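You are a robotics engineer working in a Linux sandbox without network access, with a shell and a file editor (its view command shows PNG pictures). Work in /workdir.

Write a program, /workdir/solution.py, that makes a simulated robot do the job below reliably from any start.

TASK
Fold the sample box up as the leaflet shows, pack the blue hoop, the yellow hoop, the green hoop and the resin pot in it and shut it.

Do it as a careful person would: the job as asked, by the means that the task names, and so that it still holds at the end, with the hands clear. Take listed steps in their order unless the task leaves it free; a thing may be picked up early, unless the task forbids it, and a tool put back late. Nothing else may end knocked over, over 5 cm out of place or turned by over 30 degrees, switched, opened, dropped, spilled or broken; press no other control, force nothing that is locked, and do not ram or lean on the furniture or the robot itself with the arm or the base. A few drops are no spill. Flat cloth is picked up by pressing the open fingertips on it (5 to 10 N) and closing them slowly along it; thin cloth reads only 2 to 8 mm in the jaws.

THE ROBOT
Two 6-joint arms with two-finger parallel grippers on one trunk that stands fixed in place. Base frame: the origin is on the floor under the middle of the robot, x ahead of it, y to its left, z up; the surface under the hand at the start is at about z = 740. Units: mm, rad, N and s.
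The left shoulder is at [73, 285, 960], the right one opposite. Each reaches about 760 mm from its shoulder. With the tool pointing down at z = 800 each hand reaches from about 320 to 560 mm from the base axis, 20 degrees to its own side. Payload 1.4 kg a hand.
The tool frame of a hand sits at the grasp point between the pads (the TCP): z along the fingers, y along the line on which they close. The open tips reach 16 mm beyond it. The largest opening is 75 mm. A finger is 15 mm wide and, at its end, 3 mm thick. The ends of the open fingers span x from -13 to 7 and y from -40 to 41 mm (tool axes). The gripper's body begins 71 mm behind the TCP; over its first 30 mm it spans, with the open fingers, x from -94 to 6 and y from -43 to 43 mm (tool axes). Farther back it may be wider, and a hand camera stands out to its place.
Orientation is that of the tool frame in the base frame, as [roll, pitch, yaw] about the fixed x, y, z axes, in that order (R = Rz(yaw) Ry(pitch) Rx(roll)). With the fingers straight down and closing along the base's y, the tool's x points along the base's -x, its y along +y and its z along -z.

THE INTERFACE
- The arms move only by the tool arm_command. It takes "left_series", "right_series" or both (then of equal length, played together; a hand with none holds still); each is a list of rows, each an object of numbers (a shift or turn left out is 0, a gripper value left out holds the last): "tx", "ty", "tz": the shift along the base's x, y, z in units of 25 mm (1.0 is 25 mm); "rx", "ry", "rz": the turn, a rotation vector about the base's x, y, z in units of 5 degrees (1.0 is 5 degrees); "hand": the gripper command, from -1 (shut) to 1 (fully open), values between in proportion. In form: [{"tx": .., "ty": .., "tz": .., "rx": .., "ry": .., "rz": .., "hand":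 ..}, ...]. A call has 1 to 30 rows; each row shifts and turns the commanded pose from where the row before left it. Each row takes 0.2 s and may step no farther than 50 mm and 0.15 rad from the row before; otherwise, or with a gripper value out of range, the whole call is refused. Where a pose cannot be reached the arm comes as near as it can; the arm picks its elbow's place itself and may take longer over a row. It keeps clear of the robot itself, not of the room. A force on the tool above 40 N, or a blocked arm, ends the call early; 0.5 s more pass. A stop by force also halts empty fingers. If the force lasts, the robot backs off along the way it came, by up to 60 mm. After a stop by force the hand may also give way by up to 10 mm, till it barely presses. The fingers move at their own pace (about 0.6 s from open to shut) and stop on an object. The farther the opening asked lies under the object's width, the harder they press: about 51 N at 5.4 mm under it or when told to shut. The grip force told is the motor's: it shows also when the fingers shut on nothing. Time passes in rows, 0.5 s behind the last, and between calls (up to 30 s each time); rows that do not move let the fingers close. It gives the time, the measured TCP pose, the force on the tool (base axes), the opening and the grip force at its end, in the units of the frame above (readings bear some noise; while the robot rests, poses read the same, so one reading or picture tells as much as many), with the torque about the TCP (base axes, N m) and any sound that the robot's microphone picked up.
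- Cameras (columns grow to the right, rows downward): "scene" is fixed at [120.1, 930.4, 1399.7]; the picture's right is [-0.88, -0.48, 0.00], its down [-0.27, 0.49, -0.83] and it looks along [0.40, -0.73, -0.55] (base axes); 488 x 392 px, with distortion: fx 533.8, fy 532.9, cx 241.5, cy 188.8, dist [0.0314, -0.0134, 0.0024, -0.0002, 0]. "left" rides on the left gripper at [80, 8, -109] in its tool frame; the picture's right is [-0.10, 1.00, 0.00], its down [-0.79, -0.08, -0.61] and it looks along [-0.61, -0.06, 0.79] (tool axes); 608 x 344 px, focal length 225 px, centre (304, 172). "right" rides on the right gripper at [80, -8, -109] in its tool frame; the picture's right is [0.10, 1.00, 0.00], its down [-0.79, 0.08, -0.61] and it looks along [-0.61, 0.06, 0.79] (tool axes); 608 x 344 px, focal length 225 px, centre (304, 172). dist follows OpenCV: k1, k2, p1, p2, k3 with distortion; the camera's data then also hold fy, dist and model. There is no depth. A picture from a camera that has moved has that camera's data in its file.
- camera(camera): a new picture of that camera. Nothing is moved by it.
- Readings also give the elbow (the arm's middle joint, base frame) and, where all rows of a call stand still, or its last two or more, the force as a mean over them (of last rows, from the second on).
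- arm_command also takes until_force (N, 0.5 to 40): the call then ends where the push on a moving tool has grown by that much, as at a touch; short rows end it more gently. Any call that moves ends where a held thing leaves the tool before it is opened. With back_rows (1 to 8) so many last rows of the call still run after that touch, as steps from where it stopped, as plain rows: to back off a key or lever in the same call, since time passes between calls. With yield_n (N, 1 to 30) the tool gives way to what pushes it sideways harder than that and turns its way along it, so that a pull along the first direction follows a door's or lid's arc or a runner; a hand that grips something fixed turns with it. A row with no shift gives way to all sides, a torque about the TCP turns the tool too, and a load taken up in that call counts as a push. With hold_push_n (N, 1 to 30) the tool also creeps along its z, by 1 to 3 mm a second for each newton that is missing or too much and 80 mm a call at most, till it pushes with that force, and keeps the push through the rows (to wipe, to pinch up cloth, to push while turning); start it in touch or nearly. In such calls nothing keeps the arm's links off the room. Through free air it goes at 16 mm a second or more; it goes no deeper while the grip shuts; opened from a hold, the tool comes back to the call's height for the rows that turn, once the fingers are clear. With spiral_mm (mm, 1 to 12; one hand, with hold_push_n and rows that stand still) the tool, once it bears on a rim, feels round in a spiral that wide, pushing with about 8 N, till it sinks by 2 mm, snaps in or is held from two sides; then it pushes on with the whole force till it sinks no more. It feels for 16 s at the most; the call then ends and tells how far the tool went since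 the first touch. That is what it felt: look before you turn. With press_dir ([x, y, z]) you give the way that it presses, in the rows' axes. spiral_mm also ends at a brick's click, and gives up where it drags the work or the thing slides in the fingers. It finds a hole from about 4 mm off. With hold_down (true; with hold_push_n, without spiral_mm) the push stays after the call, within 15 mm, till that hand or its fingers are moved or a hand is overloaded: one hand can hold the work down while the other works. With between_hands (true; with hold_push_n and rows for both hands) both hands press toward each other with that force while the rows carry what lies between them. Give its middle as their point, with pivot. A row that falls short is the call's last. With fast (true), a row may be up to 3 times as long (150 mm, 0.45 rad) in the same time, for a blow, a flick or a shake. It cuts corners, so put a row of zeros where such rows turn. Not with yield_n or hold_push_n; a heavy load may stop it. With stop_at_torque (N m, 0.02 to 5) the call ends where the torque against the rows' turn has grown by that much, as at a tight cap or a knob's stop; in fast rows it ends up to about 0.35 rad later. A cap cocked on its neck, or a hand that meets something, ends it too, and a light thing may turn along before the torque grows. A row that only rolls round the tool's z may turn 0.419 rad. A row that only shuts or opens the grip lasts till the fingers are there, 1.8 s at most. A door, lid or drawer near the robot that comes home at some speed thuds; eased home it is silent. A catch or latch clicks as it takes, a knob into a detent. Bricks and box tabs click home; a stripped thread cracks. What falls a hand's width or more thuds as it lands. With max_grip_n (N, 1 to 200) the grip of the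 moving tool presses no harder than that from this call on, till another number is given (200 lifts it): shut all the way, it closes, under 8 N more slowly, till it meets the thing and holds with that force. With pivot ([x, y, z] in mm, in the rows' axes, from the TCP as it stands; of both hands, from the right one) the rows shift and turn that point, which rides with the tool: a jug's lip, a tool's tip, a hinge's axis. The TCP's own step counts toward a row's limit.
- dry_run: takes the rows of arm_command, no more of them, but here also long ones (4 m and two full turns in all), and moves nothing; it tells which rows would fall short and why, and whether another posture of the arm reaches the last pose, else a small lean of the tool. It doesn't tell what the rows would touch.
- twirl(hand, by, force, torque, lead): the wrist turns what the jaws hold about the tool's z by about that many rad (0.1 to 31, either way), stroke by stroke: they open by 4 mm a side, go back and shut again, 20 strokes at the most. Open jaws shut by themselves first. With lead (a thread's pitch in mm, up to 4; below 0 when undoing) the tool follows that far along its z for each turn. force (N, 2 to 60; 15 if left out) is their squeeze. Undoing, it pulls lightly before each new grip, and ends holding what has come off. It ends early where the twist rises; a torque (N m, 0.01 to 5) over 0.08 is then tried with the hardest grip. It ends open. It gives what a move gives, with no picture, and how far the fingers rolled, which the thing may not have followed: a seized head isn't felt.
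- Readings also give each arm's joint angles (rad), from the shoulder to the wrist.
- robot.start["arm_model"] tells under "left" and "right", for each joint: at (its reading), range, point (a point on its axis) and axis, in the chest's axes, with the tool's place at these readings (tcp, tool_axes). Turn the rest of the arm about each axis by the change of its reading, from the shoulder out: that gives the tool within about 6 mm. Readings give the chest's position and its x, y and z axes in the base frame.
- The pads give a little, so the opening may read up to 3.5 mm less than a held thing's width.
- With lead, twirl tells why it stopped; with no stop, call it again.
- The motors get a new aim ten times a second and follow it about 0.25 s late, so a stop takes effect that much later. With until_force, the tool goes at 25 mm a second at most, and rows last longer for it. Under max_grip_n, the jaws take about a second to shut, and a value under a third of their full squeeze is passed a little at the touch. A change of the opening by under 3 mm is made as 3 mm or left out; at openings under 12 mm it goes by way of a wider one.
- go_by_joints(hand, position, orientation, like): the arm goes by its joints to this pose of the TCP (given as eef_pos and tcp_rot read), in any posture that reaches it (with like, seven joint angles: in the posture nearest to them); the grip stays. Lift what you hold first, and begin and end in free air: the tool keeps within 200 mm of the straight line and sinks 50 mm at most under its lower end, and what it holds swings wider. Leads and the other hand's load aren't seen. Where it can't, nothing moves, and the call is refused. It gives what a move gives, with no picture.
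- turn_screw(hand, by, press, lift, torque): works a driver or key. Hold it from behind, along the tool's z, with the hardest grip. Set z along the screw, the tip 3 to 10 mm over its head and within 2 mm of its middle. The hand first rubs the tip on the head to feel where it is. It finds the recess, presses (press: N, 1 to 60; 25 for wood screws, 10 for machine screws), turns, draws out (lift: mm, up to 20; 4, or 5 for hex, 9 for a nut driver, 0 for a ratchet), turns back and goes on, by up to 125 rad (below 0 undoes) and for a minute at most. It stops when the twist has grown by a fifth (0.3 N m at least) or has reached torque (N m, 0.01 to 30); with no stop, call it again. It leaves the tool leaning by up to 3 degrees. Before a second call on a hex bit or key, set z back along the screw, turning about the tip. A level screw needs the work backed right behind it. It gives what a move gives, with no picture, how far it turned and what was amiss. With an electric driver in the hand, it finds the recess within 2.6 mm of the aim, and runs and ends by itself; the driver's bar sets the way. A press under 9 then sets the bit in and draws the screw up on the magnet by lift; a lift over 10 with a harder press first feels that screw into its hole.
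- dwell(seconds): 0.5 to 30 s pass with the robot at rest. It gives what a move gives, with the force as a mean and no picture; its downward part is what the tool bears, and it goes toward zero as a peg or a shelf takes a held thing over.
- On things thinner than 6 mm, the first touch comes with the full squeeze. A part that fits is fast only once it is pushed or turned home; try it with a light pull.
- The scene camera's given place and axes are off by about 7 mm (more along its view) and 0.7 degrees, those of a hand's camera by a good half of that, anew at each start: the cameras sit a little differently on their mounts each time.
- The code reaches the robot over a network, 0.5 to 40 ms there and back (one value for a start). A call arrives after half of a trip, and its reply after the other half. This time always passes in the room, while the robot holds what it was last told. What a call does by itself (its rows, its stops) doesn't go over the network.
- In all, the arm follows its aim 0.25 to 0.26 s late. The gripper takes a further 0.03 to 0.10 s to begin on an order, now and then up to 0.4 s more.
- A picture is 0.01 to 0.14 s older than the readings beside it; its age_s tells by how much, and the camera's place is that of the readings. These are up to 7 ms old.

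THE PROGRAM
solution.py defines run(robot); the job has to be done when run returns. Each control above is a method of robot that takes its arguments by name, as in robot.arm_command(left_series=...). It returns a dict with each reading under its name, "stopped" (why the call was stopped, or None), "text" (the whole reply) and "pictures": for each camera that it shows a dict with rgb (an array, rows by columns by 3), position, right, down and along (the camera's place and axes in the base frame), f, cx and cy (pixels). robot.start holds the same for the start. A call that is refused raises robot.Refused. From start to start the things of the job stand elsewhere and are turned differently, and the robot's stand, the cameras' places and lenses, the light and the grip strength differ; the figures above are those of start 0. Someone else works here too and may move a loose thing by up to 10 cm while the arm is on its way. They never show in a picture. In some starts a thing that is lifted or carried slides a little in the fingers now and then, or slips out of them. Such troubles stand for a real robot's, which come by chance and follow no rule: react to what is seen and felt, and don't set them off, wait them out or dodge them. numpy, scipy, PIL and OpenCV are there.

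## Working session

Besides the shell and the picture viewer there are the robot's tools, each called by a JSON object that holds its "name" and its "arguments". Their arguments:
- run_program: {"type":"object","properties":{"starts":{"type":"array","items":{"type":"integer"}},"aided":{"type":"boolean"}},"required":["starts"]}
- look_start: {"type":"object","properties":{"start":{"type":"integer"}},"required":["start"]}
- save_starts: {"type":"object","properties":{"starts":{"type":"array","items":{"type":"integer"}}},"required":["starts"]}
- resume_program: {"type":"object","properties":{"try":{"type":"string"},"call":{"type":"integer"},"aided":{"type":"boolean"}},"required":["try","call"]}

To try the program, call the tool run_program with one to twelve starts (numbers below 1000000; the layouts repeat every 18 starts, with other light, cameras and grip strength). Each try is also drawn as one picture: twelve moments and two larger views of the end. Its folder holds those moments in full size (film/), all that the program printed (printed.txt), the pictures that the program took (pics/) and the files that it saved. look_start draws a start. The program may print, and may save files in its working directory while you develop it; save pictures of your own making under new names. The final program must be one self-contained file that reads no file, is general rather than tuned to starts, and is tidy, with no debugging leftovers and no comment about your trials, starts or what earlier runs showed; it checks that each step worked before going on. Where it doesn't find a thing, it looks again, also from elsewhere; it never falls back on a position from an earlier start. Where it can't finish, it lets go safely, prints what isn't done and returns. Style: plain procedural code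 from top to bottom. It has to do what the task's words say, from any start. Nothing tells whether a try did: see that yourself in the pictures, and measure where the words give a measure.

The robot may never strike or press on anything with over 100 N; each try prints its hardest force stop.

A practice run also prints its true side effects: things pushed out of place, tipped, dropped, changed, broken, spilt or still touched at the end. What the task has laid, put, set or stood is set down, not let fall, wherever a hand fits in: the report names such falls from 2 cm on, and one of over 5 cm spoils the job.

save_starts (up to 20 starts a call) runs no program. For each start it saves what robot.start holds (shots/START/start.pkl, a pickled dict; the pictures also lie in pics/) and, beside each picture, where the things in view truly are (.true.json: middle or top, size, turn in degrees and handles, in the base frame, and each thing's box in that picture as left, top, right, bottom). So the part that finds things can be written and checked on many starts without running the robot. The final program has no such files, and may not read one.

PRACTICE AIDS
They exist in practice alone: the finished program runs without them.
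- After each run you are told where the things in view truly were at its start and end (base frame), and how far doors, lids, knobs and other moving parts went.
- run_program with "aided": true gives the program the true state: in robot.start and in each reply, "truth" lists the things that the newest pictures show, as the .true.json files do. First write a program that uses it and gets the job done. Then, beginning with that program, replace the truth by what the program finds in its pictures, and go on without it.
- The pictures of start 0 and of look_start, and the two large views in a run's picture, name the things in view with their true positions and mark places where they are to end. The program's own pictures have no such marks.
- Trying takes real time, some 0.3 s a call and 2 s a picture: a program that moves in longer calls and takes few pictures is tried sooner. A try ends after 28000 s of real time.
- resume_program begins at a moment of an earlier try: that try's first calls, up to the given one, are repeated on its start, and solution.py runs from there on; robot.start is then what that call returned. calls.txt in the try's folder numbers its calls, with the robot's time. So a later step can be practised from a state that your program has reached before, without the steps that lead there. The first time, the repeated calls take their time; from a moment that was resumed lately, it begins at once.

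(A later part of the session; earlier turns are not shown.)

```bash
cd /workdir && cat $(ls -d runs/* | tail -1)/printed.txt | cut -c1-170 | head -38
```

```text
1 r aim [-182.4 -320.6  240. ] err [-2.2  0.5  0.3] F [ 0.4 -1.2  1.4] o 75.0 0.0  |  375 17 741 -80 0
choose (0.35, 'left', 1, 40)
|  375 17 741 -80 0
7 l aim [  3.1 103.6   4.1] err [-5.5  4.6 -5.2] F [-4.5  0.9 25.3] o 74.8 0.0  |  375 17 741 -80 0
9 l aim [ -2.2 105.5   9.7] err [-0.  -1.7 -4.4] F [-1.2  5.  24.5] o 71.2 5.2  | ls=10 376 18 741 -80 0
10 l aim [ -1.6 100.   14.8] err [  0.1 -12.5  -7.9] F [-0.8 -0.1 19.2] o 36.2 0.1  | ls=3 375 19 741 -80 0
11 l aim [-0.9 83.6 11.9] err [-0.  -6.8 -6.2] F [-1.3 -0.6 24.5] o 15.2 0.0  | ls=3 374 20 741 -80 0
12 l aim [-0.8 75.3  8.9] err [-0.1 -1.  -2.4] F [-2.3 -3.1 26.3] o 14.6 0.0  | ls=3 374 20 741 -80 0
13 l aim [-0.8 72.8  9.2] err [ 0.7 -1.9 -2. ] F [-1.8 -4.6 24.8] o 14.4 0.0  | ls=3 374 20 741 -80 0
slid [ 2.6 -3.   0. ]
14 l aim [ -0.  104.    6.9] err [-4.1  2.7 -4.1] F [-3.2  4.6 24.6] o 72.2 0.1  | ls=3 375 20 741 -80 0
15 l aim [ -3.1 107.   10.9] err [-4.  -0.4 -2.1] F [-0.8 -0.3 -0.5] o 72.8 0.1  | ls=3 369 20 742 -80 0
| ls=3 369 20 742 -80 0
22 l aim [  3.1 103.6   4.4] err [-4.4  2.8 -5.3] F [-6.  -2.1 25.3] o 72.6 0.1  | ls=3 369 20 741 -80 0
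24 l aim [ -0.8 104.9   9.7] err [-0.3 -0.7 -4.3] F [-0.5  5.6 24.5] o 66.2 5.2  | ls=15 369 20 741 -80 0
25 l aim [ -0.9 100.6  14.4] err [ 0.9  0.7 -3.3] F [-1.   3.2 27.1] o 62.6 13.2  | ls=28 369 20 741 -80 0
26 l aim [ 0.5 97.1 18.1] err [ 0.   5.2 -3.3] F [ 0.6  0.8 23. ] o 50.2 2.3  | ls=36 370 18 741 -80 0
27 l aim [ 1.2 98.2 18.4] err [-1.4  4.1 -2. ] F [-1.1  1.6 25. ] o 44.2 4.0  | ls=41 370 17 741 -79 0
28 l aim [ 0.3 98.2 18.8] err [ 0.9  2.3 -0.5] F [-0.9 -1.1 26. ] o 44.2 4.1  | ls=50 370 17 741 -79 0
slid [ 3.4 16.6  0. ]
29 l aim [  1.7 122.9   7.3] err [-1.3  3.4 -3.9] F [-0.3  3.6 20.3] o 72.0 0.1  | ls=12 370 17 742 -79 0
30 l aim [  1.6 126.7  11.3] err [-1.4 -2.3 -1.1] F [ 0.2 -0.  -0.3] o 72.6 0.1  | ls=15 365 16 742 -79 0
| ls=15 365 16 742 -79 0
37 l aim [  3.1 102.    6.9] err [-1.3 -1.6 -3.9] F [ 3.   1.3 11.5] o 72.4 0.1  | ls=15 367 14 741 -79 0
39 l aim [ 1.9 97.1 11.7] err [ 0.8  2.2 -2.7] F [ 0.3  3.6 22.8] o 65.0 12.0  | ls=31 367 14 741 -79 0
40 l aim [ 3.4 95.7 15.5] err [ 0.5 -0.1 -2.2] F [-1.4  3.  26.1] o 62.2 6.8  | ls=42 367 14 741 -79 0
41 l aim [ 4.6 91.4 18.9] err [-1.3  6.3 -2.8] F [ 1.8  2.2 19.5] o 49.2 1.8  | ls=49 367 12 741 -78 0
42 l aim [ 3.9 94.  18.5] err [-1.4  4.2 -1.8] F [-0.7 -0.5 25. ] o 43.2 18.4  | ls=53 368 10 741 -78 0
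43 l aim [ 2.8 94.4 18.7] err [ 0.6  1.8 -0.3] F [ 1.  -1.9 24.6] o 43.2 5.4  | ls=62 368 10 741 -78 0
slid [ 1.5 18.6  0. ]
44 l aim [  3.7 119.2   7.5] err [-3.9  3.  -4.1] F [-2.1  3.7 20. ] o 72.8 0.1  | ls=27 368 11 741 -78 0
45 l aim [  0.7 122.1  11.5] err [-2.2 -0.1 -0.1] F [-0.  -1.1 -0.9] o 73.2 0.2  | ls=27 363 11 742 -77 0
| ls=27 363 11 742 -77 0
52 l aim [ 3.1 98.8  7.4] err [-1.8 -0.4 -3.8] F [ 1.5  1.4 11.8] o 73.2 0.0  | ls=27 364 10 741 -77 0
54 l aim [ 1.5 94.9 12.2] err [ 0.6 -1.3 -3.1] F [ 0.1  3.6 19.6] o 67.6 5.5  | ls=43 364 10 741 -77 0
55 l aim [ 2.4 89.8 16.4] err [ 0.5  0.6 -2.6] F [-1.6  2.3 21.4] o 60.2 8.5  | ls=58 364 10 741 -77 0
56 l aim [ 3.5 86.4 18.9] err [-0.7  5.4 -2.7] F [-0.8  5.2 17.4] o 48.4 0.2  | ls=65 364 8 741 -77 0
57 l aim [ 3.2 88.  18.8] err [-1.4  5.6 -2.4] F [-0.3  3.1 18.6] o 40.8 5.1  | ls=66 365 4 741 -77 0
```

```bash
cd /workdir && ls && wc -l *.py
```

```text
__pycache__
cal0.pkl
cal14.pkl
dev.py
fits.pkl
half.txt
kin.py
lib.py
pics
prim.py
runs
shots
show.py
solution.py
start0
t1.py
t2.py
t3.py
t4.py
t5.py
t6.py
t7.py
t8.py
t9.py
v
   27 dev.py
   33 kin.py
  127 lib.py
   85 prim.py
    8 show.py
    9 solution.py
   15 t1.py
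   20 t2.py
   62 t3.py
   38 t4.py
   23 t5.py
   26 t6.py
   21 t7.py
   12 t8.py
   37 t9.py
  543 total
```

```bash
cd /workdir && cat kin.py lib.py prim.py
```

```text
import numpy as np
from scipy.spatial.transform import Rotation as Rot
LO=np.array([-2.583,-1.536,0.035,-1.536,0.035,-2.059]); HI=np.array([3.019,2.059,3.054,1.536,3.107,2.059])
def rx(a): c,s=np.cos(a),np.sin(a); return np.array([[1,0,0],[0,c,-s],[0,s,c]])
def ry(a): c,s=np.cos(a),np.sin(a); return np.array([[c,0,s],[0,1,0],[-s,0,c]])
def rz(a): c,s=np.cos(a),np.sin(a); return np.array([[c,-s,0],[s,c,0],[0,0,1]])
SG={'left':-1,'right':1}
FORE=np.hypot(245,60); BEND=np.arctan2(60,245)
def fk(h,q,full=False):
    g=SG[h]; b=np.array([60,-300*g,960.]); A=rz(g*q[0])
    s=b+A@[20,0,0]; e=s+A@ry(q[1])@[0,0,264]; w=e+A@ry(q[1]+q[2]-BEND)@[0,0,FORE]
    B=A@ry(q[1]+q[2]+q[3]); c=w+B@[0,0,74]
    R=B@rx(g*(q[4]-np.pi/2))@rz(g*q[5])
    p=c+R@[44,0,166.4]
    return (p,R,(s,e,w,c)) if full else (p,R)
def ik(h,p,R):
    g=SG[h]; c=np.asarray(p)-R@[44,0,166.4]-[60,-300*g,960.]
    a=np.arctan2(c[1],c[0]); M=rz(-a)@R; z=M[:,2]
    pit=np.arctan2(z[0],z[2])%(2*np.pi); b=-np.arcsin(np.clip(z[1],-1,1))
    N=rx(-b)@ry(-pit)@M
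    r=np.hypot(c[0],c[1])-20-74*np.sin(pit); zz=c[2]-74*np.cos(pit); d=np.hypot(r,zz)
    k=(d*d-264**2-FORE**2)/(2*264*FORE); e=np.arccos(np.clip(k,-1,1))
    q2=np.arctan2(r,zz)-np.arctan2(FORE*np.sin(e),264+FORE*np.cos(e)); q3=e+BEND
    q=np.array([g*a,q2,q3,pit-q2-q3,np.pi/2+g*b,g*np.arctan2(N[1,0],N[0,0])])
    return q,min((q-LO).min(),(HI-q).min(),(264+FORE-d)/100)
if __name__=='__main__':
    from dev import *
    for i in (0,1,8,16):
        s=start(i)
        for h in SG:
            q=np.delete(s[h+'_joint angles'],2); p,R=fk(h,q); R0=Rot.from_euler('xyz',s[h+'_tcp_rot'])
            print(h,(p-s[h+'_eef_pos']).round(1),np.degrees((Rot.from_matrix(R)*R0.inv()).as_rotvec()).round(2),(ik(h,p,R)[0]-q).round(4))
    print(fk('left',[0.257, 0.483, 1.339, 1.307, 1.58, 0.274]),Rot.from_euler('xyz',[3.136, 0.014, -3.124]).as_matrix())
import numpy as np, pickle, cv2
from scipy.spatial.transform import Rotation as Rot
from kin import *
np.set_printoptions(precision=1,suppress=True,linewidth=200)
D=np.pi/180
DOWN=np.diag([-1.,1,-1])
S={}
TIP=np.array([2.5,0,16])
LAG=np.array([.03,.25,.17,.72,.75,.65])*D
def rv(R): return Rot.from_matrix(R).as_rotvec()
def ex(w): return Rot.from_rotvec(w).as_matrix()
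def ortho(M): u,_,v=np.linalg.svd(M); return u@v
MR={'left':ortho(np.array([[-.097,.995,0],[-.787,-.077,-.612],[-.609,-.06,.791]]).T)}; MR['right']=MR['left']*[[-1,1,1],[1,-1,-1],[-1,1,1]]
MT={h:np.array([80,-7.8*SG[h],-109.2]) for h in SG}
def tool(yaw,tilt,roll=0): return rz(yaw*D)@ry(-tilt*D)@DOWN@rz(roll*D)
def pose(h,r=None):
    r=r or S['last']
    return np.array(r[h+'_eef_pos']),Rot.from_euler('xyz',r[h+'_tcp_rot']).as_matrix()
def sag(h,q):
    a=q[1]+q[2]; b=a+q[3]
    return D*np.array([0,0,-.7*np.sin(a-BEND),.75*np.sin(b)*np.sin(q[4]),-.3*np.cos(b)*np.cos(q[4])*-1,0])
def true_fk(h,q,c):
    p,R=fk(h,q+c[:6]*D+sag(h,q)); return p+c[6:9],R
def true_cam(h,q,c):
    p,R=true_fk(h,q,c); return p+R@(MT[h]+c[12:15]),R@ex(c[9:12]*D)@MR[h]
def pic_q(h,p):
    R=ortho(np.array([p['right'],p['down'],p['along']]).T)@MR[h].T
    return ik(h,p['position']-R@MT[h],R)[0]
def want(h,tip,R):
    c=S['cal'][h]; q0=ik(h,np.array(tip)-R@TIP-c[6:9],R)[0]; q=q0-c[:6]*D
    return q-sag(h,q-sag(h,q))
def margin(q): return min((q-LO).min(),(HI-q).min(),q[2]-BEND-.05)
def now(h):
    p,R=true_fk(h,ik(h,*pose(h))[0],S['cal'][h]); return p+R@TIP,R
def init(robot,cal=None,state=None):
    S['robot']=robot; S['last']=robot.start; S['n']=0; S['cal']=cal or {h:np.zeros(15) for h in SG}
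    S['cmd']={h:pose(h) for h in SG}; S['aim']={h:now(h) for h in SG}; S['dir']={h:np.zeros(6) for h in SG}; S['bias']={h:np.zeros(6) for h in SG}
    S['F']={h:np.zeros(3) for h in SG}; S['truth']={}
    if state: S.update(pickle.load(open(state,'rb')))
def save(name):
    pickle.dump({k:v for k,v in S.items() if k not in ('robot','last')},open(name+'.pkl','wb')); print('SAVED',name,'call',S['n'])
def call(name,**kw):
    r=getattr(S['robot'],name)(**kw); S['n']+=1
    if name!='camera': S['last']=r
    if 'truth' in r: S['truth']={t['name'].replace('sample box ',''):t for t in r['truth']}
    return r
KP=np.array([250,250,220,18,14,9.])
def plan(h,pts,step,turn):
    p0,R0=S['aim'][h]; F0=S['F'][h]; out=[]; o0=S['last'][h+'_opening']
    for p,R,*X in pts:
        p=p0 if p is None else np.array(p,float); R=R0 if R is None else R; w=rv(R@R0.T); F=np.array(X[0],float) if X else np.zeros(3)
        o=X[1] if len(X)>1 else None
        n=int(max(np.linalg.norm(p-p0)/step,np.linalg.norm(w)/turn,np.linalg.norm(F-F0)/4))+1
        out+=[(p0+(p-p0)*k/n,ex(w*k/n)@R0,F0+(F-F0)*k/n,None if o is None else o0+(o-o0)*k/n) for k in range(1,n+1)]; p0,R0,F0=p,R,F; o0=o0 if o is None else o
    return out
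def rows(h,way):
    out=[]; q0=want(h,*S['aim'][h]); worst=1
    for p,R,F,o in way:
        q=want(h,p,R)
        S['dir'][h]=np.clip(S['dir'][h]+(q-q0)/(.25*D),-1,1); q0=q
        give=jac(h,q,TIP)[:3].T@F/1000/KP if F.any() else 0
        qq=q+LAG*S['dir'][h]+S['bias'][h]+give; worst=min(worst,margin(qq))
        P,Q=fk(h,np.clip(qq,LO+[0,0,BEND,0,0,0]+.005,HI-.005)); P0,Q0=S['cmd'][h]
        out.append(dict(zip(['tx','ty','tz','rx','ry','rz'],map(float,np.r_[(P-P0)/25,rv(Q@Q0.T)/D/5]))))
        S['cmd'][h]=(P,Q); S['aim'][h]=(p,R); S['F'][h]=F
        if o is not None: out[-1]['hand']=float(np.clip(o/37.5-1,-1,1))
    if worst<0: print('UNREACHABLE',round(worst,2),qq.round(2))
    return out
def after(h,r,say,free,reset):
    for l in r['text'].split('\n'):
        if 'sound' in l or 'click' in l: print(l[:150])
    p,R=now(h); a=S['aim'][h]
    if say: print(S['n'],h[0],'aim',tobox(a[0]),'err',S['B'][1].T@(p-a[0]),'F',S['B'][1].T@r[h+'_wrist_force'],'o',r[h+'_opening'],r[h+'_grip_force'],(r['stopped'] or '')[:85],end=' ')
    if r['stopped'] or reset: S['cmd'][h]=pose(h); S['aim'][h]=(p,R); S['dir'][h]=np.zeros(6); S['bias'][h]=np.zeros(6); S['F'][h]=np.zeros(3)
    elif free: S['bias'][h]+=.7*(want(h,*a)-ik(h,*pose(h))[0])
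def path(h,pts,hand=None,step=25,turn=.09,say=True,free=False,**kw):
    rs=rows(h,plan(h,pts,step,turn))
    if hand is not None: rs[0]['hand']=hand
    for i in range(0,len(rs),30):
        r=call('arm_command',**{h+'_series':rs[i:i+30]},**kw)
        if r['stopped']: break
    after(h,r,say,free,'hold_push_n' in kw)
    if say: ang()
    return r
def both(L,Rr,hands=(None,None),step=25,turn=.09,say=True,free=False,**kw):
    rs={}
    for h,pts,g in zip(SG,(L,Rr),hands):
        rs[h]=rows(h,plan(h,pts,step,turn))
        if g is not None: rs[h][0]['hand']=g
    n=max(map(len,rs.values()))
    for h in SG: rs[h]+=[{}]*(n-len(rs[h]))
    for i in range(0,n,30):
        r=call('arm_command',**{h+'_series':rs[h][i:i+30] for h in SG},**kw)
        if r['stopped']: break
    for h in SG: after(h,r,say,free,False)
    if say: ang()
    return r
def move(h,p,R=None,F=(0,0,0),**kw): return path(h,[(p,R,S['B'][1]@F)],**kw)
def grip(h,v,**kw): return call('arm_command',**{h+'_series':[{'hand':v}]},**kw)
def pic(c,name=None):
    r=call('camera',camera=c); p=r['pictures'][c]
    if name: pickle.dump(dict(p,hand=c,truth=r.get('truth'),cal=S['cal']),open(name+'.pkl','wb'))
    return p
def setbox(c,yaw): S['B']=(np.array([c[0],c[1],740.]),rz(yaw*D)); S['yaw']=yaw
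def W(u,v,z): return S['B'][0]+S['B'][1]@[u,v,z]
def tobox(p): return S['B'][1].T@(p-S['B'][0])
def T(yaw,tilt,roll=0): return tool(yaw+S['yaw'],tilt,roll)
def ang(*names):
    t=S['truth']; b=t.get('sample box',{})
    print('|',' '.join(f"{''.join(w[0] for w in n.split())}={t[n]['now']:.0f}" for n in sorted(t) if 'now' in t[n] and abs(t[n]['now'])>.5),*[int(x) for x in b.get('centre',[])+[b.get('yaw',0),b.get('tilt',0)]])
def jac(h,q,pt):
    """tip velocity and turn per joint"""
    p,R=fk(h,q); out=[]
    for e in np.eye(6)*1e-5:
        p1,R1=fk(h,q+e); out.append(np.r_[(p1+R1@pt-p-R@pt),rv(R1@R.T)]/1e-5)
    return np.array(out).T
def cmdq(h,p,R,F=None):
    q=want(h,p,R)
    return q if F is None else q+jac(h,q,TIP)[:3].T@F/1000/KP
def travel(h,p,R,o=None,low=None,say=False):
    """joint-space move between two free poses"""
    c=S['cal'][h]; p0,R0=S['aim'][h]; q0,q1=want(h,p0,R0),want(h,p,R); low=min(p0[2],p[2]) if low is None else low
    n=int(max(abs(q1-q0).max()/.07,np.linalg.norm(rv(R@R0.T))/.07,np.linalg.norm(p-p0)/25))+1; way=[]
    for k in range(1,n+1):
        P,Q=true_fk(h,q0+(q1-q0)*k/n,c); P=P+Q@TIP; P[2]=max(P[2],low); way.append((P,Q))
    way[-1]=(p,R)
    return path(h,way,hand=None if o is None else o/37.5-1,step=45,turn=.14,free=True,say=say)
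from lib import *
from t9 import ikv
UP=np.array([0,0,1.])
def unit(v): return v/np.linalg.norm(v)
def setopen(h,o,**kw): return grip(h,o/37.5-1,**kw)
def locate():
    b=S['truth']['sample box']; setbox(b['centre'],b['yaw']+90)
def angle(n): return S['truth'][n]['now']
def look(h):
    pic(h); locate(); ang()
def span(I,T,s,lam):
    """hand pose for inner tip I and outer tip T (box frame)"""
    c=unit(T-I); z=unit(-UP+c*c[2]); R=S['B'][1]@np.array([np.cross(s*c,z),s*c,z]).T@ry(-lam*D)
    return W(*(I+T)/2)+R@[-4*np.sign(lam),0,0],R
def tips(h,s,lam):
    p,R=now(h); p=p+R@[4*np.sign(lam),0,0]; d=R[:,1]*s*S['last'][h+'_opening']/2
    return tobox(p-d),tobox(p+d)
PRESS=np.array([0,0,-22.])
def choose(hands,spans,lams=range(-20,41,10),pref=15):
    best=(-9,)
    for h in hands:
        for s in (1,-1):
            for lam in lams:
                m=min(min(margin(cmdq(h,*span(I,T,s,lam),F)) for F in (None,PRESS)) for I,T in spans)
                best=max(best,(min(m,.25)-abs(lam-pref)/400,round(float(m),2),h,s,lam))
    print('choose',best[1:]); return best[2:]
def hover(h,I,T,s,lam,z=75):
    p,R=S['aim'][h]; q,Q=span(I+UP*z,T+UP*z,s,lam)
    if p[2]<q[2]-10: move(h,np.r_[p[:2],q[2]],say=False)
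    travel(h,q,Q,np.linalg.norm(T-I))
def anchor(h,I,s,lam): return np.r_[tips(h,s,lam)[0][:2],I[2]]
def press(h,I,T,s,lam):
    move(h,*span(I+UP*7,T+UP*7,s,lam),free=True,say=False,step=15)
    move(h,*span(I-UP*5,T-UP*5,s,lam),until_force=3,step=3,say=False)
    z=tips(h,s,lam)[0][2]-I[2]
    path(h,[(*span(I+UP*z,T+UP*z,s,lam),PRESS)])
    return tips(h,s,lam)[0]*[1,1,0]+UP*(I[2]+z)
PAN={'left side':((0,86.5),(0,1),48.5),'right side':((0,-86.5),(0,-1),48.5),'inner wall':((-120.4,0),(-1,0),51),'left lid wing':((195,81.7),(0,1),40.3),'right lid wing':((195,-81.7),(0,-1),40.3),'lid flap':((245.4,0),(1,0),38.8)}
def fold(hands,name,goal,flat=False,roll=45,passes=4):
    O,e,L=PAN[name]; O=np.r_[O,2.8]; e=np.r_[e,0.]
    def ray(t): return e*np.cos(t*D)+UP*np.sin(t*D)
    h,s,lam=choose(hands,[(O-20*e+UP*z,O-20*e+UP*z+o*ray(t)) for z,t,o in ((0,0,73),(75,0,73),(0,roll,60),(0,roll,25))]+[(O-40*e,O-40*e+30*ray(roll))])
    hover(h,O-20*e,O+53*e,s,lam)
    for k in range(passes+1):
        look(h); a0=angle(name)+(angle('wall top') if name=='inner wall' else 0)
        if a0>=goal or k==passes: break
        X=min(73-5-L*np.cos(a0*D)-1.4*np.sin(a0*D),L+6); t0=-1.5 if a0<5 else 2
        I=O-X*e; hover(h,I,I+73*ray(t0),s,lam)
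        I=press(h,I,I+73*ray(t0),s,lam); X=(O-I)@e
        r=setopen(h,X+2,max_grip_n=8); o=r[h+'_opening']; I0=I
        for t in np.linspace(t0,roll,6)[1:]:
            I=anchor(h,I,s,lam); X=(O-I)@e
            r=path(h,[(*span(I,I+max(o-4,X*np.cos(t*D)+2)*ray(t),s,lam),PRESS)],step=2.5,hand=(X*np.cos(t*D)+2)/37.5-1,max_grip_n=6 if a0<20 else 8); o=r[h+'_opening']
        I=anchor(h,I,s,lam); print('slid',I-I0)
        if flat and X>L+2:
            way=[]
            for a in (145,155,165,175):
                T=O+26*ray(a)+UP*(1.4*-np.cos(a*D)-1.4); way.append((*span(I,T,s,lam),PRESS,np.linalg.norm(T-I)))
            path(h,way,step=2,max_grip_n=20); o=np.linalg.norm(T-I)
            path(h,[(*span(I,I+35*ray(roll),s,lam),PRESS,35)],step=4); o=35
        path(h,[(*span(I,I+oo*ray(t),s,lam),PRESS,oo) for t,oo in ((30,max(60,o+5)),(15,73),(3,73))],step=4)
        I=anchor(h,I,s,lam)
        path(h,[(*span(I+UP*4,I+UP*4+73*ray(3),s,lam),0*UP)],step=5)
        hover(h,I,I+73*ray(0),s,lam)
    return h
def ear(hands,side,end,goal,passes=3):
    name=f"{'left' if side>0 else 'right'} {'back' if end>0 else 'front'} ear"; m=np.array([end,side,1.])
    def spans(b0,sa):
        v0=86.5+45*np.cos(sa*D)
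        if b0<35: return np.array([42,56,2.8]),[(88,v0+9),(88,88),(82,72),(72,62),(62,61)]
        return np.array([72,17,2.8]),[(65.7+30*np.cos(b0*D)+16*np.sin(b0*D),v0-30*np.sin(b0*D)+10*np.cos(b0*D)),(80,68),(66,62),(52,66),(43,76),(40,84)]
    h=None
    for k in range(passes+1):
        if h: look(h)
        b0=angle(name) if h else 0; sa=angle(name.split()[0]+' side') if h else 70
        if b0>=goal or k==passes: break
        I,Ts=spans(b0,sa); I=I*m; Ts=[np.r_[T,10]*m for T in Ts]
        first=h is None
        h,s,lam=choose(hands,[(I,T) for T in Ts]+[(I+UP*75,Ts[0]+UP*75)],pref=20)
        hover(h,I,Ts[0],s,lam)
        if first: continue
        I=press(h,I,Ts[0],s,lam)
        for T in Ts[1:]: path(h,[(*span(I,T,s,lam),PRESS,np.linalg.norm(T-I))],step=3,max_grip_n=20)
        path(h,[(*span(I,T,s,lam),PRESS,np.linalg.norm(T-I)) for T in Ts[-2:0:-1]]+[(*span(I+UP*4,Ts[1]+UP*4,s,lam),0*UP)],step=5)
        hover(h,I,Ts[1],s,lam)
```

View /workdir/start0/pics/000_scene.png

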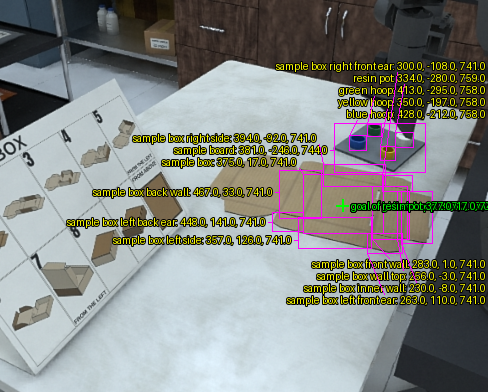

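```bash
cd /workdir && cat half.txt && cat t3.py t7.py t9.py show.py dev.py solution.py; ls runs/018_start0 runs/016*; ls v; cat shots/0/pics/*scene*.true.json 2>/dev/null | head -c 5000
```

```text
-1.713000000000000114e+02 0.000000000000000000e+00
-1.713000000000000114e+02 2.900000000000000000e+01
-1.743000000000000114e+02 3.100000000000000000e+01
-1.743000000000000114e+02 6.400000000000000000e+01
-1.713000000000000114e+02 6.600000000000000000e+01
-1.713000000000000114e+02 8.070000000000000284e+01
-1.240000000000000000e+02 8.350000000000000000e+01
-1.210000000000000000e+02 8.350000000000000000e+01
-1.210000000000000000e+02 9.000000000000000000e+01
-1.260000000000000000e+02 9.000000000000000000e+01
-1.260000000000000000e+02 1.225000000000000000e+02
-1.045000000000000000e+02 1.330000000000000000e+02
-6.700000000000000000e+01 1.330000000000000000e+02
-6.700000000000000000e+01 1.350000000000000000e+02
6.700000000000000000e+01 1.350000000000000000e+02
6.700000000000000000e+01 1.330000000000000000e+02
1.010000000000000000e+02 1.330000000000000000e+02
1.207000000000000028e+02 1.225000000000000000e+02
1.207000000000000028e+02 9.000000000000000000e+01
1.240000000000000000e+02 8.300000000000000000e+01
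1.255000000000000000e+02 9.200000000000000000e+01
1.300000000000000000e+02 9.850000000000000000e+01
1.450000000000000000e+02 1.105000000000000000e+02
1.660000000000000000e+02 1.220000000000000000e+02
2.225000000000000000e+02 1.220000000000000000e+02
2.375000000000000000e+02 8.300000000000000000e+01
2.454000000000000057e+02 8.300000000000000000e+01
2.454000000000000057e+02 7.700000000000000000e+01
2.841999999999999886e+02 6.500000000000000000e+01
2.841999999999999886e+02 0.000000000000000000e+00
from dev import *
from kin import *
from lib import rv,ex,D
import glob,sys
from scipy.ndimage import map_coordinates
HALF=np.array([(-171.5,0),(-171.5,30),(-174,31),(-174,64),(-171.5,65),(-171.5,81.5),(-117,81.5),(-117,88),(-124,88),(-124,121),(-103,133),(-67,133),(-67,135),(67,135),(67,133),(101,133),(120,121),(120,88),(124,85),(130,98),(145,110),(162,118),(218,118),(232,82),(245,82),(245,77),(284,65),(284,0)])
try: HALF=np.loadtxt('half.txt')
except Exception: pass
OUT=np.vstack([HALF,(HALF*[1,-1])[::-1][1:]])
def samples(step=5):
    P=[];N=[]
    for a,b in zip(OUT[:-1],OUT[1:]):
        L=np.linalg.norm(b-a)
        if L<9: continue
        n=int(L/step); t=(b-a)/L
        for s in np.linspace(2,L-2,n): P.append(np.r_[a+t*s,2.8]); N.append([-t[1],t[0],0])
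    return np.array(P),np.array(N)
P,N=samples()
def proj(p,Rc,tc,X):
    C=(X-tc)@Rc; return C[:,:2]/C[:,2:]*p['f']+[p['cx'],p['cy']],C
def fit(p,Rc,tc):
    im=p['rgb'].astype('f4'); ch=cv2.GaussianBlur(im[...,0]-im[...,2],(0,0),.7); br=cv2.GaussianBlur(im.max(2),(0,0),1)
    for w in (30,30,20,20,12,8,5,3,3,3):
        uv,C=proj(p,Rc,tc,P); n=proj(p,Rc,tc,P+np.c_[N[:,1],-N[:,0],N[:,2]])[0]-uv; n=np.c_[-n[:,1],n[:,0]]; n/=np.linalg.norm(n,axis=1)[:,None]
        n*=np.sign(((proj(p,Rc,tc,P+N)[0]-uv)*n).sum(1))[:,None]
        s=np.arange(-w-5,w+5.1,.5); Q=uv[:,None]+n[:,None]*s[:,None]
        c=map_coordinates(ch,[Q[...,1],Q[...,0]],order=1,cval=np.nan); b=map_coordinates(br,[Q[...,1],Q[...,0]],order=1,cval=0)
        g=np.nan_to_num(c[:,8:-12]-c[:,12:-8])*(b[:,20:]>100)*(c[:,:-20]>20)
        k=g.argmax(1); i=np.arange(len(k)); ok=(g[i,k]>12)&(k>0)&(k<g.shape[1]-1)&(C[:,2]>20)
        kk=np.clip(k,1,g.shape[1]-2); a_,b_,c_=g[i,kk-1],g[i,kk],g[i,kk+1]
        d=s[10:-10][k]+.25*(a_-c_)/np.minimum(a_-2*b_+c_,-1e-3)
        tgt=((uv*n).sum(1)+d)[ok]
        for _ in range(4):
            def res(x): return (proj(p,ex(x[:3])@Rc,tc+x[3:],P[ok])[0]*n[ok]).sum(1)-tgt
            r=res(np.zeros(6)); J=np.array([(res(e*1e-4)-r)/1e-4 for e in np.eye(6)]).T
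            W=1/(1+(r/(w/5))**2)
            x=-np.linalg.solve((J.T*W)@J+np.diag([1e3]*3+[.01]*3)*w/3,(J.T*W)@r)
            Rc=ex(x[:3])@Rc; tc=tc+x[3:]
    return Rc,tc,np.median(abs(r)),ok.sum()
if __name__=='__main__':
  out={}; acc=0; wt=0
  for d,c,yaw in (('runs/004_start0',[375.2,17,740],9.8),('runs/004_start14',[459,78,740],-1.6)):
    B=rz(yaw*D)
    for f in sorted(glob.glob(d+'/[lr]*.pkl')):
        p=pickle.load(open(f,'rb')); R0=np.array([p['right'],p['down'],p['along']]).T
        Rc,tc,e,n=fit(p,B.T@R0,B.T@(p['position']-c))
        R1=B@Rc; t1=B@tc+c; h=f.split('/')[-1][:-6]
        tcp=np.array(p['last'][h+'_eef_pos']); tt=t1+R1@R0.T@(tcp-p['position'])
        print(f[5:],round(e,2),n,'rot',rv(R1@R0.T)/D,'tool',rv(R0.T@R1)/D,'tcp',tt-tcp)
        out[f]=(R1,t1,e,n)
        if e<.45 and n>100:
            q=dict(p,position=tc,right=Rc[:,0],down=Rc[:,1],along=Rc[:,2])
            im=np.rot90(topview(q,-190,300,-150,150,.3,2.8),-1).astype('f4')
            U,V=np.meshgrid(np.arange(300,-190,-.3)[::-1],np.arange(150,-150,-.3)); dd=(U-tc[0])**2+(V-tc[1])**2+tc[2]**2
            w=cv2.erode((cv2.blur(im.max(2),(15,15))>85).astype('u1'),np.ones((31,31)))*(tc[2]/dd**1.5*1e4)**2
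            acc=acc+im*w[...,None]; wt=wt+w
  pickle.dump(out,open('fits.pkl','wb'))
  im=np.clip(acc/(wt[...,None]+1e-12),0,255).astype('u1')[:,:,::-1].copy(); cv2.imwrite('v/mosaic.png',im)
  for u in range(-180,300,10): cv2.line(im,(round((u+190)/.3),0),(round((u+190)/.3),20 if u%50==0 else 8),(0,0,255))
  for v in range(-150,150,10): cv2.line(im,(0,round((150-v)/.3)),(20 if v%50==0 else 8,round((150-v)/.3)),(0,0,255))
  for q in OUT: cv2.circle(im,(round((q[0]+190)/.3),round((150-q[1])/.3)),2,(0,0,255),-1)
  cv2.imwrite('v/a.png',im)
from lib import *
from scipy.optimize import least_squares
import t6
F=pickle.load(open('fits.pkl','rb')); np.set_printoptions(precision=2)
from dev import start
for d,i in (('004_start0',0),('004_start14',14)):
  cal={}
  for h in SG:
    data=[(pic_q(h,pickle.load(open(f,'rb'))),F[f][0],F[f][1]) for f in sorted(F) if f'{d}/{h}' in f]
    uv=t6.tips(start(i)['pictures'][h]['rgb'],((215,275),(335,395)))
    def res(x):
        out=[]
        for q,R1,t1 in data:
            tc,Rc=true_cam(h,q,x); X=t1+R1@[0,0,150]
            out.append(np.r_[rv(R1@Rc.T)/D/.3,(Rc@R1.T@(X-t1)+tc-X)/1.])
        C=(np.array([[6.5,-39.4,16],[6.5,39.4,16]])-MT[h]-x[12:15])@ex(x[9:12]*D)@MR[h]
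        e=C[:,:2]/C[:,2:]*225+[304,172]-uv
        return np.r_[np.ravel(out),x/np.r_[[3]*6,[15]*3,[.5]*3,[4]*3],e.ravel()/.4]
    s=least_squares(res,np.zeros(15),loss='soft_l1',f_scale=2); r=s.fun[:-19].reshape(-1,6)
    print(d,h,s.x,np.median(abs(r),0)*1.48,s.fun[-4:]*.4); cal[h]=s.x
  pickle.dump(cal,open(f'cal{i}.pkl','wb'))
from dev import *
from kin import *
D=np.pi/180
def ikv(h,p,R):
    g=SG[h]; c=p-R@np.array([44,0,166.4])-[60,-300*g,960.]
    a=np.arctan2(c[...,1],c[...,0]); ca,sa=np.cos(a)[...,None],np.sin(a)[...,None]
    X=ca*R[...,0,:]+sa*R[...,1,:]; Y=ca*R[...,1,:]-sa*R[...,0,:]; Z=R[...,2,:]+0*X
    pit=np.arctan2(X[...,2],Z[...,2])%(2*np.pi); b=-np.arcsin(np.clip(Y[...,2],-1,1))
    n0=np.cos(pit)*X[...,0]-np.sin(pit)*Z[...,0]; n1=np.cos(b)*Y[...,0]+np.sin(b)*(np.sin(pit)*X[...,0]+np.cos(pit)*Z[...,0])
    r=np.hypot(c[...,0],c[...,1])-20-74*np.sin(pit); zz=c[...,2]-74*np.cos(pit); d=np.hypot(r,zz)
    e=np.arccos(np.clip((d*d-264**2-FORE**2)/(2*264*FORE),-1,1))
    q2=np.arctan2(r,zz)-np.arctan2(FORE*np.sin(e),264+FORE*np.cos(e))
    q=np.stack([g*a,q2,e+BEND,pit-q2-e-BEND,np.pi/2+g*b,g*np.arctan2(n1,n0)],-1)
    return q,np.minimum(np.minimum(q-LO,HI-q).min(-1),(264+FORE-d)/150)
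def frame(e,s,t,lam):
    z=np.array([0,0,1.]); a=np.cross(e,z); y=s*e
    return Rot.from_rotvec(a*t*D).as_matrix()@np.array([np.cross(y,-z),y,-z]).T@ry(-lam*D)
PAN={'ls':((0,86.5),(0,1)),'rs':((0,-86.5),(0,-1)),'in':((-121,0),(-1,0)),'lw':((195,81.7),(0,1)),'rw':((195,-81.7),(0,-1)),'fl':((245.4,0),(1,0))}
def best(c,yaw,name,tmax):
    B=rz(yaw*D); O=B@np.r_[PAN[name][0],0]+[*c,742]; e=B@np.r_[PAN[name][1],0]; out=[]
    for h in SG:
        o=(-9,)
        for s in (1,-1):
            for lam in range(-20,41,10):
                ts=np.array([-3,15,30,tmax]); Rs=np.array([frame(e,s,t,lam) for t in ts])
                P=O+Rs@np.array([-2.5,s*26,-16]); m=ikv(h,P,Rs)[1].min()
                o=max(o,(round(m,2),s,lam))
        out.append(o)
    return out
if __name__=='__main__':
  print(frame(np.array([0,1.,0]),1,0,30)[:,2])
  for i in range(18):
    t=truth(i)['sample box']; c=t['centre'][:2]; yaw=t['yaw']+90
    print(i,[int(x) for x in c+[yaw]],end=' ')
    for n in PAN:
        b=best(c,yaw,n,45); print(n,*[f"{h}{m:.2f}/{l}" for h,(m,s,l) in zip('LR',b) if m>.03],end=' | ')
    print()
import sys,pickle,cv2,numpy as np,glob
d=sorted(glob.glob(f'/workdir/runs/{sys.argv[1]}*'))[0]; s=float(sys.argv[2]); cols=int(sys.argv[3]); ims=[]
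for n in sys.argv[4:]:
    p=pickle.load(open(f'{d}/{n}.pkl','rb')); im=p['rgb'][:,:,::-1]
    im=cv2.resize(im,(608,344)) if p.get('hand')=='scene' else im[::-1,::-1]
    im=cv2.resize((255*(im/255)**.8).astype('u1'),None,fx=s,fy=s,interpolation=cv2.INTER_CUBIC if s>1 else cv2.INTER_AREA); cv2.putText(im,n,(5,20),0,.7,(0,0,255),2); ims.append(im)
while len(ims)%cols: ims.append(ims[0]*0)
cv2.imwrite('/workdir/v/a.png',np.vstack([np.hstack(ims[r:r+cols]) for r in range(0,len(ims),cols)]))
import numpy as np, cv2, pickle, json
from scipy.spatial.transform import Rotation as Rot
def ray(p,uv):
    uv=np.atleast_2d(np.array(uv,float))
    K=np.array([[p['f'],0,p['cx']],[0,p.get('fy',p['f']),p['cy']],[0,0,1]])
    n=cv2.undistortPoints(uv[:,None],K,np.array(p.get('dist',np.zeros(5)),float))[:,0]
    return n[:,:1]*np.array(p['right'])+n[:,1:]*np.array(p['down'])+np.array(p['along'])
def hit(p,uv,z=740):
    r=ray(p,uv); o=np.array(p['position'])
    return o+r*((z-o[2])/r[:,2:3])
def start(i): return pickle.load(open(f'/workdir/shots/{i}/start.pkl','rb'))
def truth(i):
    T={}
    for c in ['scene','left','right']:
        for t in json.load(open(f'/workdir/shots/{i}/pics/000_{c}.true.json'))['things']: T[t['name']]=t
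    return T
def topview(p,x0,x1,y0,y1,s,z=740):
    X,Y=np.meshgrid(np.arange(x1,x0,-s),np.arange(y1,y0,-s),indexing='ij')
    P=np.stack([X,Y,np.full_like(X,z)],-1).reshape(-1,3)-np.array(p['position'])
    C=P@np.array([p['right'],p['down'],p['along']]).T
    n=C[:,:2]/C[:,2:]
    k=np.array(p.get('dist',np.zeros(5)));r2=(n**2).sum(1,keepdims=True)
    x,y=n[:,:1],n[:,1:]
    n=n*(1+k[0]*r2+k[1]*r2**2)+np.hstack([2*k[2]*x*y+k[3]*(r2+2*x*x),k[2]*(r2+2*y*y)+2*k[3]*x*y])
    u=(n[:,0]*p['f']+p['cx']);v=(n[:,1]*p.get('fy',p['f'])+p['cy'])
    u[C[:,2]<=0]=-9
    return cv2.remap(p['rgb'],u.reshape(X.shape).astype('f4'),v.reshape(X.shape).astype('f4'),cv2.INTER_CUBIC)
import sys; sys.path.insert(0,'/workdir')
from prim import *
def run(robot):
    init(robot,pickle.load(open('/workdir/cal0.pkl','rb'))); setbox([375.2,17],9.8)
    move('right',np.array([250,-330,980]),tool(0,0))
    fold(['left'],'left side',62)
    save('s1')
    fold(['left'],'right side',62)
    save('s2')
runs/016_start0:
calls.txt
film
film.png
printed.txt
s4.pkl
solution.py

runs/018_start0:
calls.txt
film
film.png
pics
printed.txt
s1.pkl
s2.pkl
solution.py
a.png
b.png
c.png
mosaic.png
{"time_s": 0.0, "things": [{"name": "sample box", "centre": [375.0, 17.0, 741.0], "size": [173.0, 138.0, 3.0], "yaw": -80.0, "tilt": 0, "foot_top_z": [740.0, 743.0], "box": [303, 174, 383, 233]}, {"name": "blue hoop", "centre": [428.0, -212.0, 758.0], "size": [40.0, 40.0, 20.0], "yaw": 169.0, "tilt": 0, "foot_top_z": [748.0, 768.0], "box": [349, 135, 366, 150]}, {"name": "sample box inside", "top": [377.0, 17.0, 743.0], "size": [146.0, 101.0], "yaw": -80.0}, {"name": "yellow hoop", "centre": [350.0, -197.0, 758.0], "size": [32.0, 32.0, 20.0], "yaw": 169.0, "tilt": 0, "foot_top_z": [748.0, 768.0], "box": [380, 146, 395,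 160]}, {"name": "green hoop", "centre": [413.0, -295.0, 758.0], "size": [32.0, 32.0, 20.0], "yaw": 169.0, "tilt": 0, "foot_top_z": [748.0, 768.0], "box": [367, 124, 381, 136]}, {"name": "resin pot", "centre": [334.0, -280.0, 759.0], "size": [40.0, 40.0, 22.0], "yaw": 169.0, "tilt": 0, "foot_top_z": [748.0, 770.0], "box": [395, 132, 413, 147]}, {"name": "sample box front wall", "centre": [283.0, 1.0, 741.0], "moves": "turns", "axis": [-0.17, 0.99, 0.0], "pivot": [307.0, 5.0, 741.0], "now": -0.0, "shut_open": [90.0, 0.0], "box": [372, 186, 407, 239]}, {"name": "sample box wall top", "centre": [256.0, -3.0, 741.0], "moves": "turns", "axis": [-0.17, 0.99, 0.0], "pivot": [260.0, -3.0, 741.0], "now": -0.0, "shut_open": [90.0, 0.0], "box": [397, 191, 409, 239]}, {"name": "sample box inner wall", "centre": [230.0, -8.0, 741.0], "handles": [[214.0, -11.0, 741.0]], "moves": "turns", "axis": [-0.17, 0.99, 0.0], "pivot": [253.0, -4.0, 741.0], "now": -0.0, "shut_open": [90.0, 0.0], "box": [401, 191, 432, 243]}, {"name": "sample box left front ear", "centre": [263.0, 110.0, 741.0], "handles": [[242.0, 97.0, 741.0]], "moves": "turns", "axis": [-0.17, 0.99, 0.0], "pivot": [292.0, 116.0, 741.0], "now": -0.0, "shut_open": [90.0, 0.0], "box": [367, 233, 402, 253]}, {"name": "sample box right front ear", "centre": [300.0, -108.0, 741.0], "handles": [[277.0, -108.0, 741.0]], "moves": "turns", "axis": [-0.17, 0.99, 0.0], "pivot": [329.0, -104.0, 741.0], "now": -0.0, "shut_open": [90.0, 0.0], "box": [382, 175, 412, 191]}, {"name": "sample board", "centre": [381.0, -246.0, 744.0], "size": [160.0, 170.0, 8.0], "yaw": 169.0, "tilt": 0, "foot_top_z": [740.0, 748.0], "box": [334, 123, 425, 172]}, {"name": "sample box left side", "centre": [357.0, 126.0, 741.0], "moves": "turns", "axis": [0.99, 0.17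, 0.0], "pivot": [361.0, 102.0, 741.0], "now": 0.0, "shut_open": [90.0, 0.0], "box": [298, 217, 371, 248]}, {"name": "sample box right side", "centre": [394.0, -92.0, 741.0], "moves": "turns", "axis": [-0.99, -0.17, 0.0], "pivot": [390.0, -68.0, 741.0], "now": 0.0, "shut_open": [90.0, 0.0], "box": [323, 164, 385, 186]}, {"name": "sample box back wall", "centre": [467.0, 33.0, 741.0], "moves": "turns", "axis": [0.17, -0.99, 0.0], "pivot": [443.0, 29.0, 741.0], "now": -0.0, "shut_open": [90.0, 0.0], "box": [279, 170, 321, 218]}, {"name": "sample box left back ear", "centre": [448.0, 141.0, 741.0], "handles": [[470.0, 135.0, 741.0]], "moves": "turns", "axis": [0.17, -0.99, 0.0], "pivot": [421.0, 138.0, 741.0], "now": 0.0, "shut_open": [90.0, 0.0], "box": [272, 212, 303, 231]}]}
```

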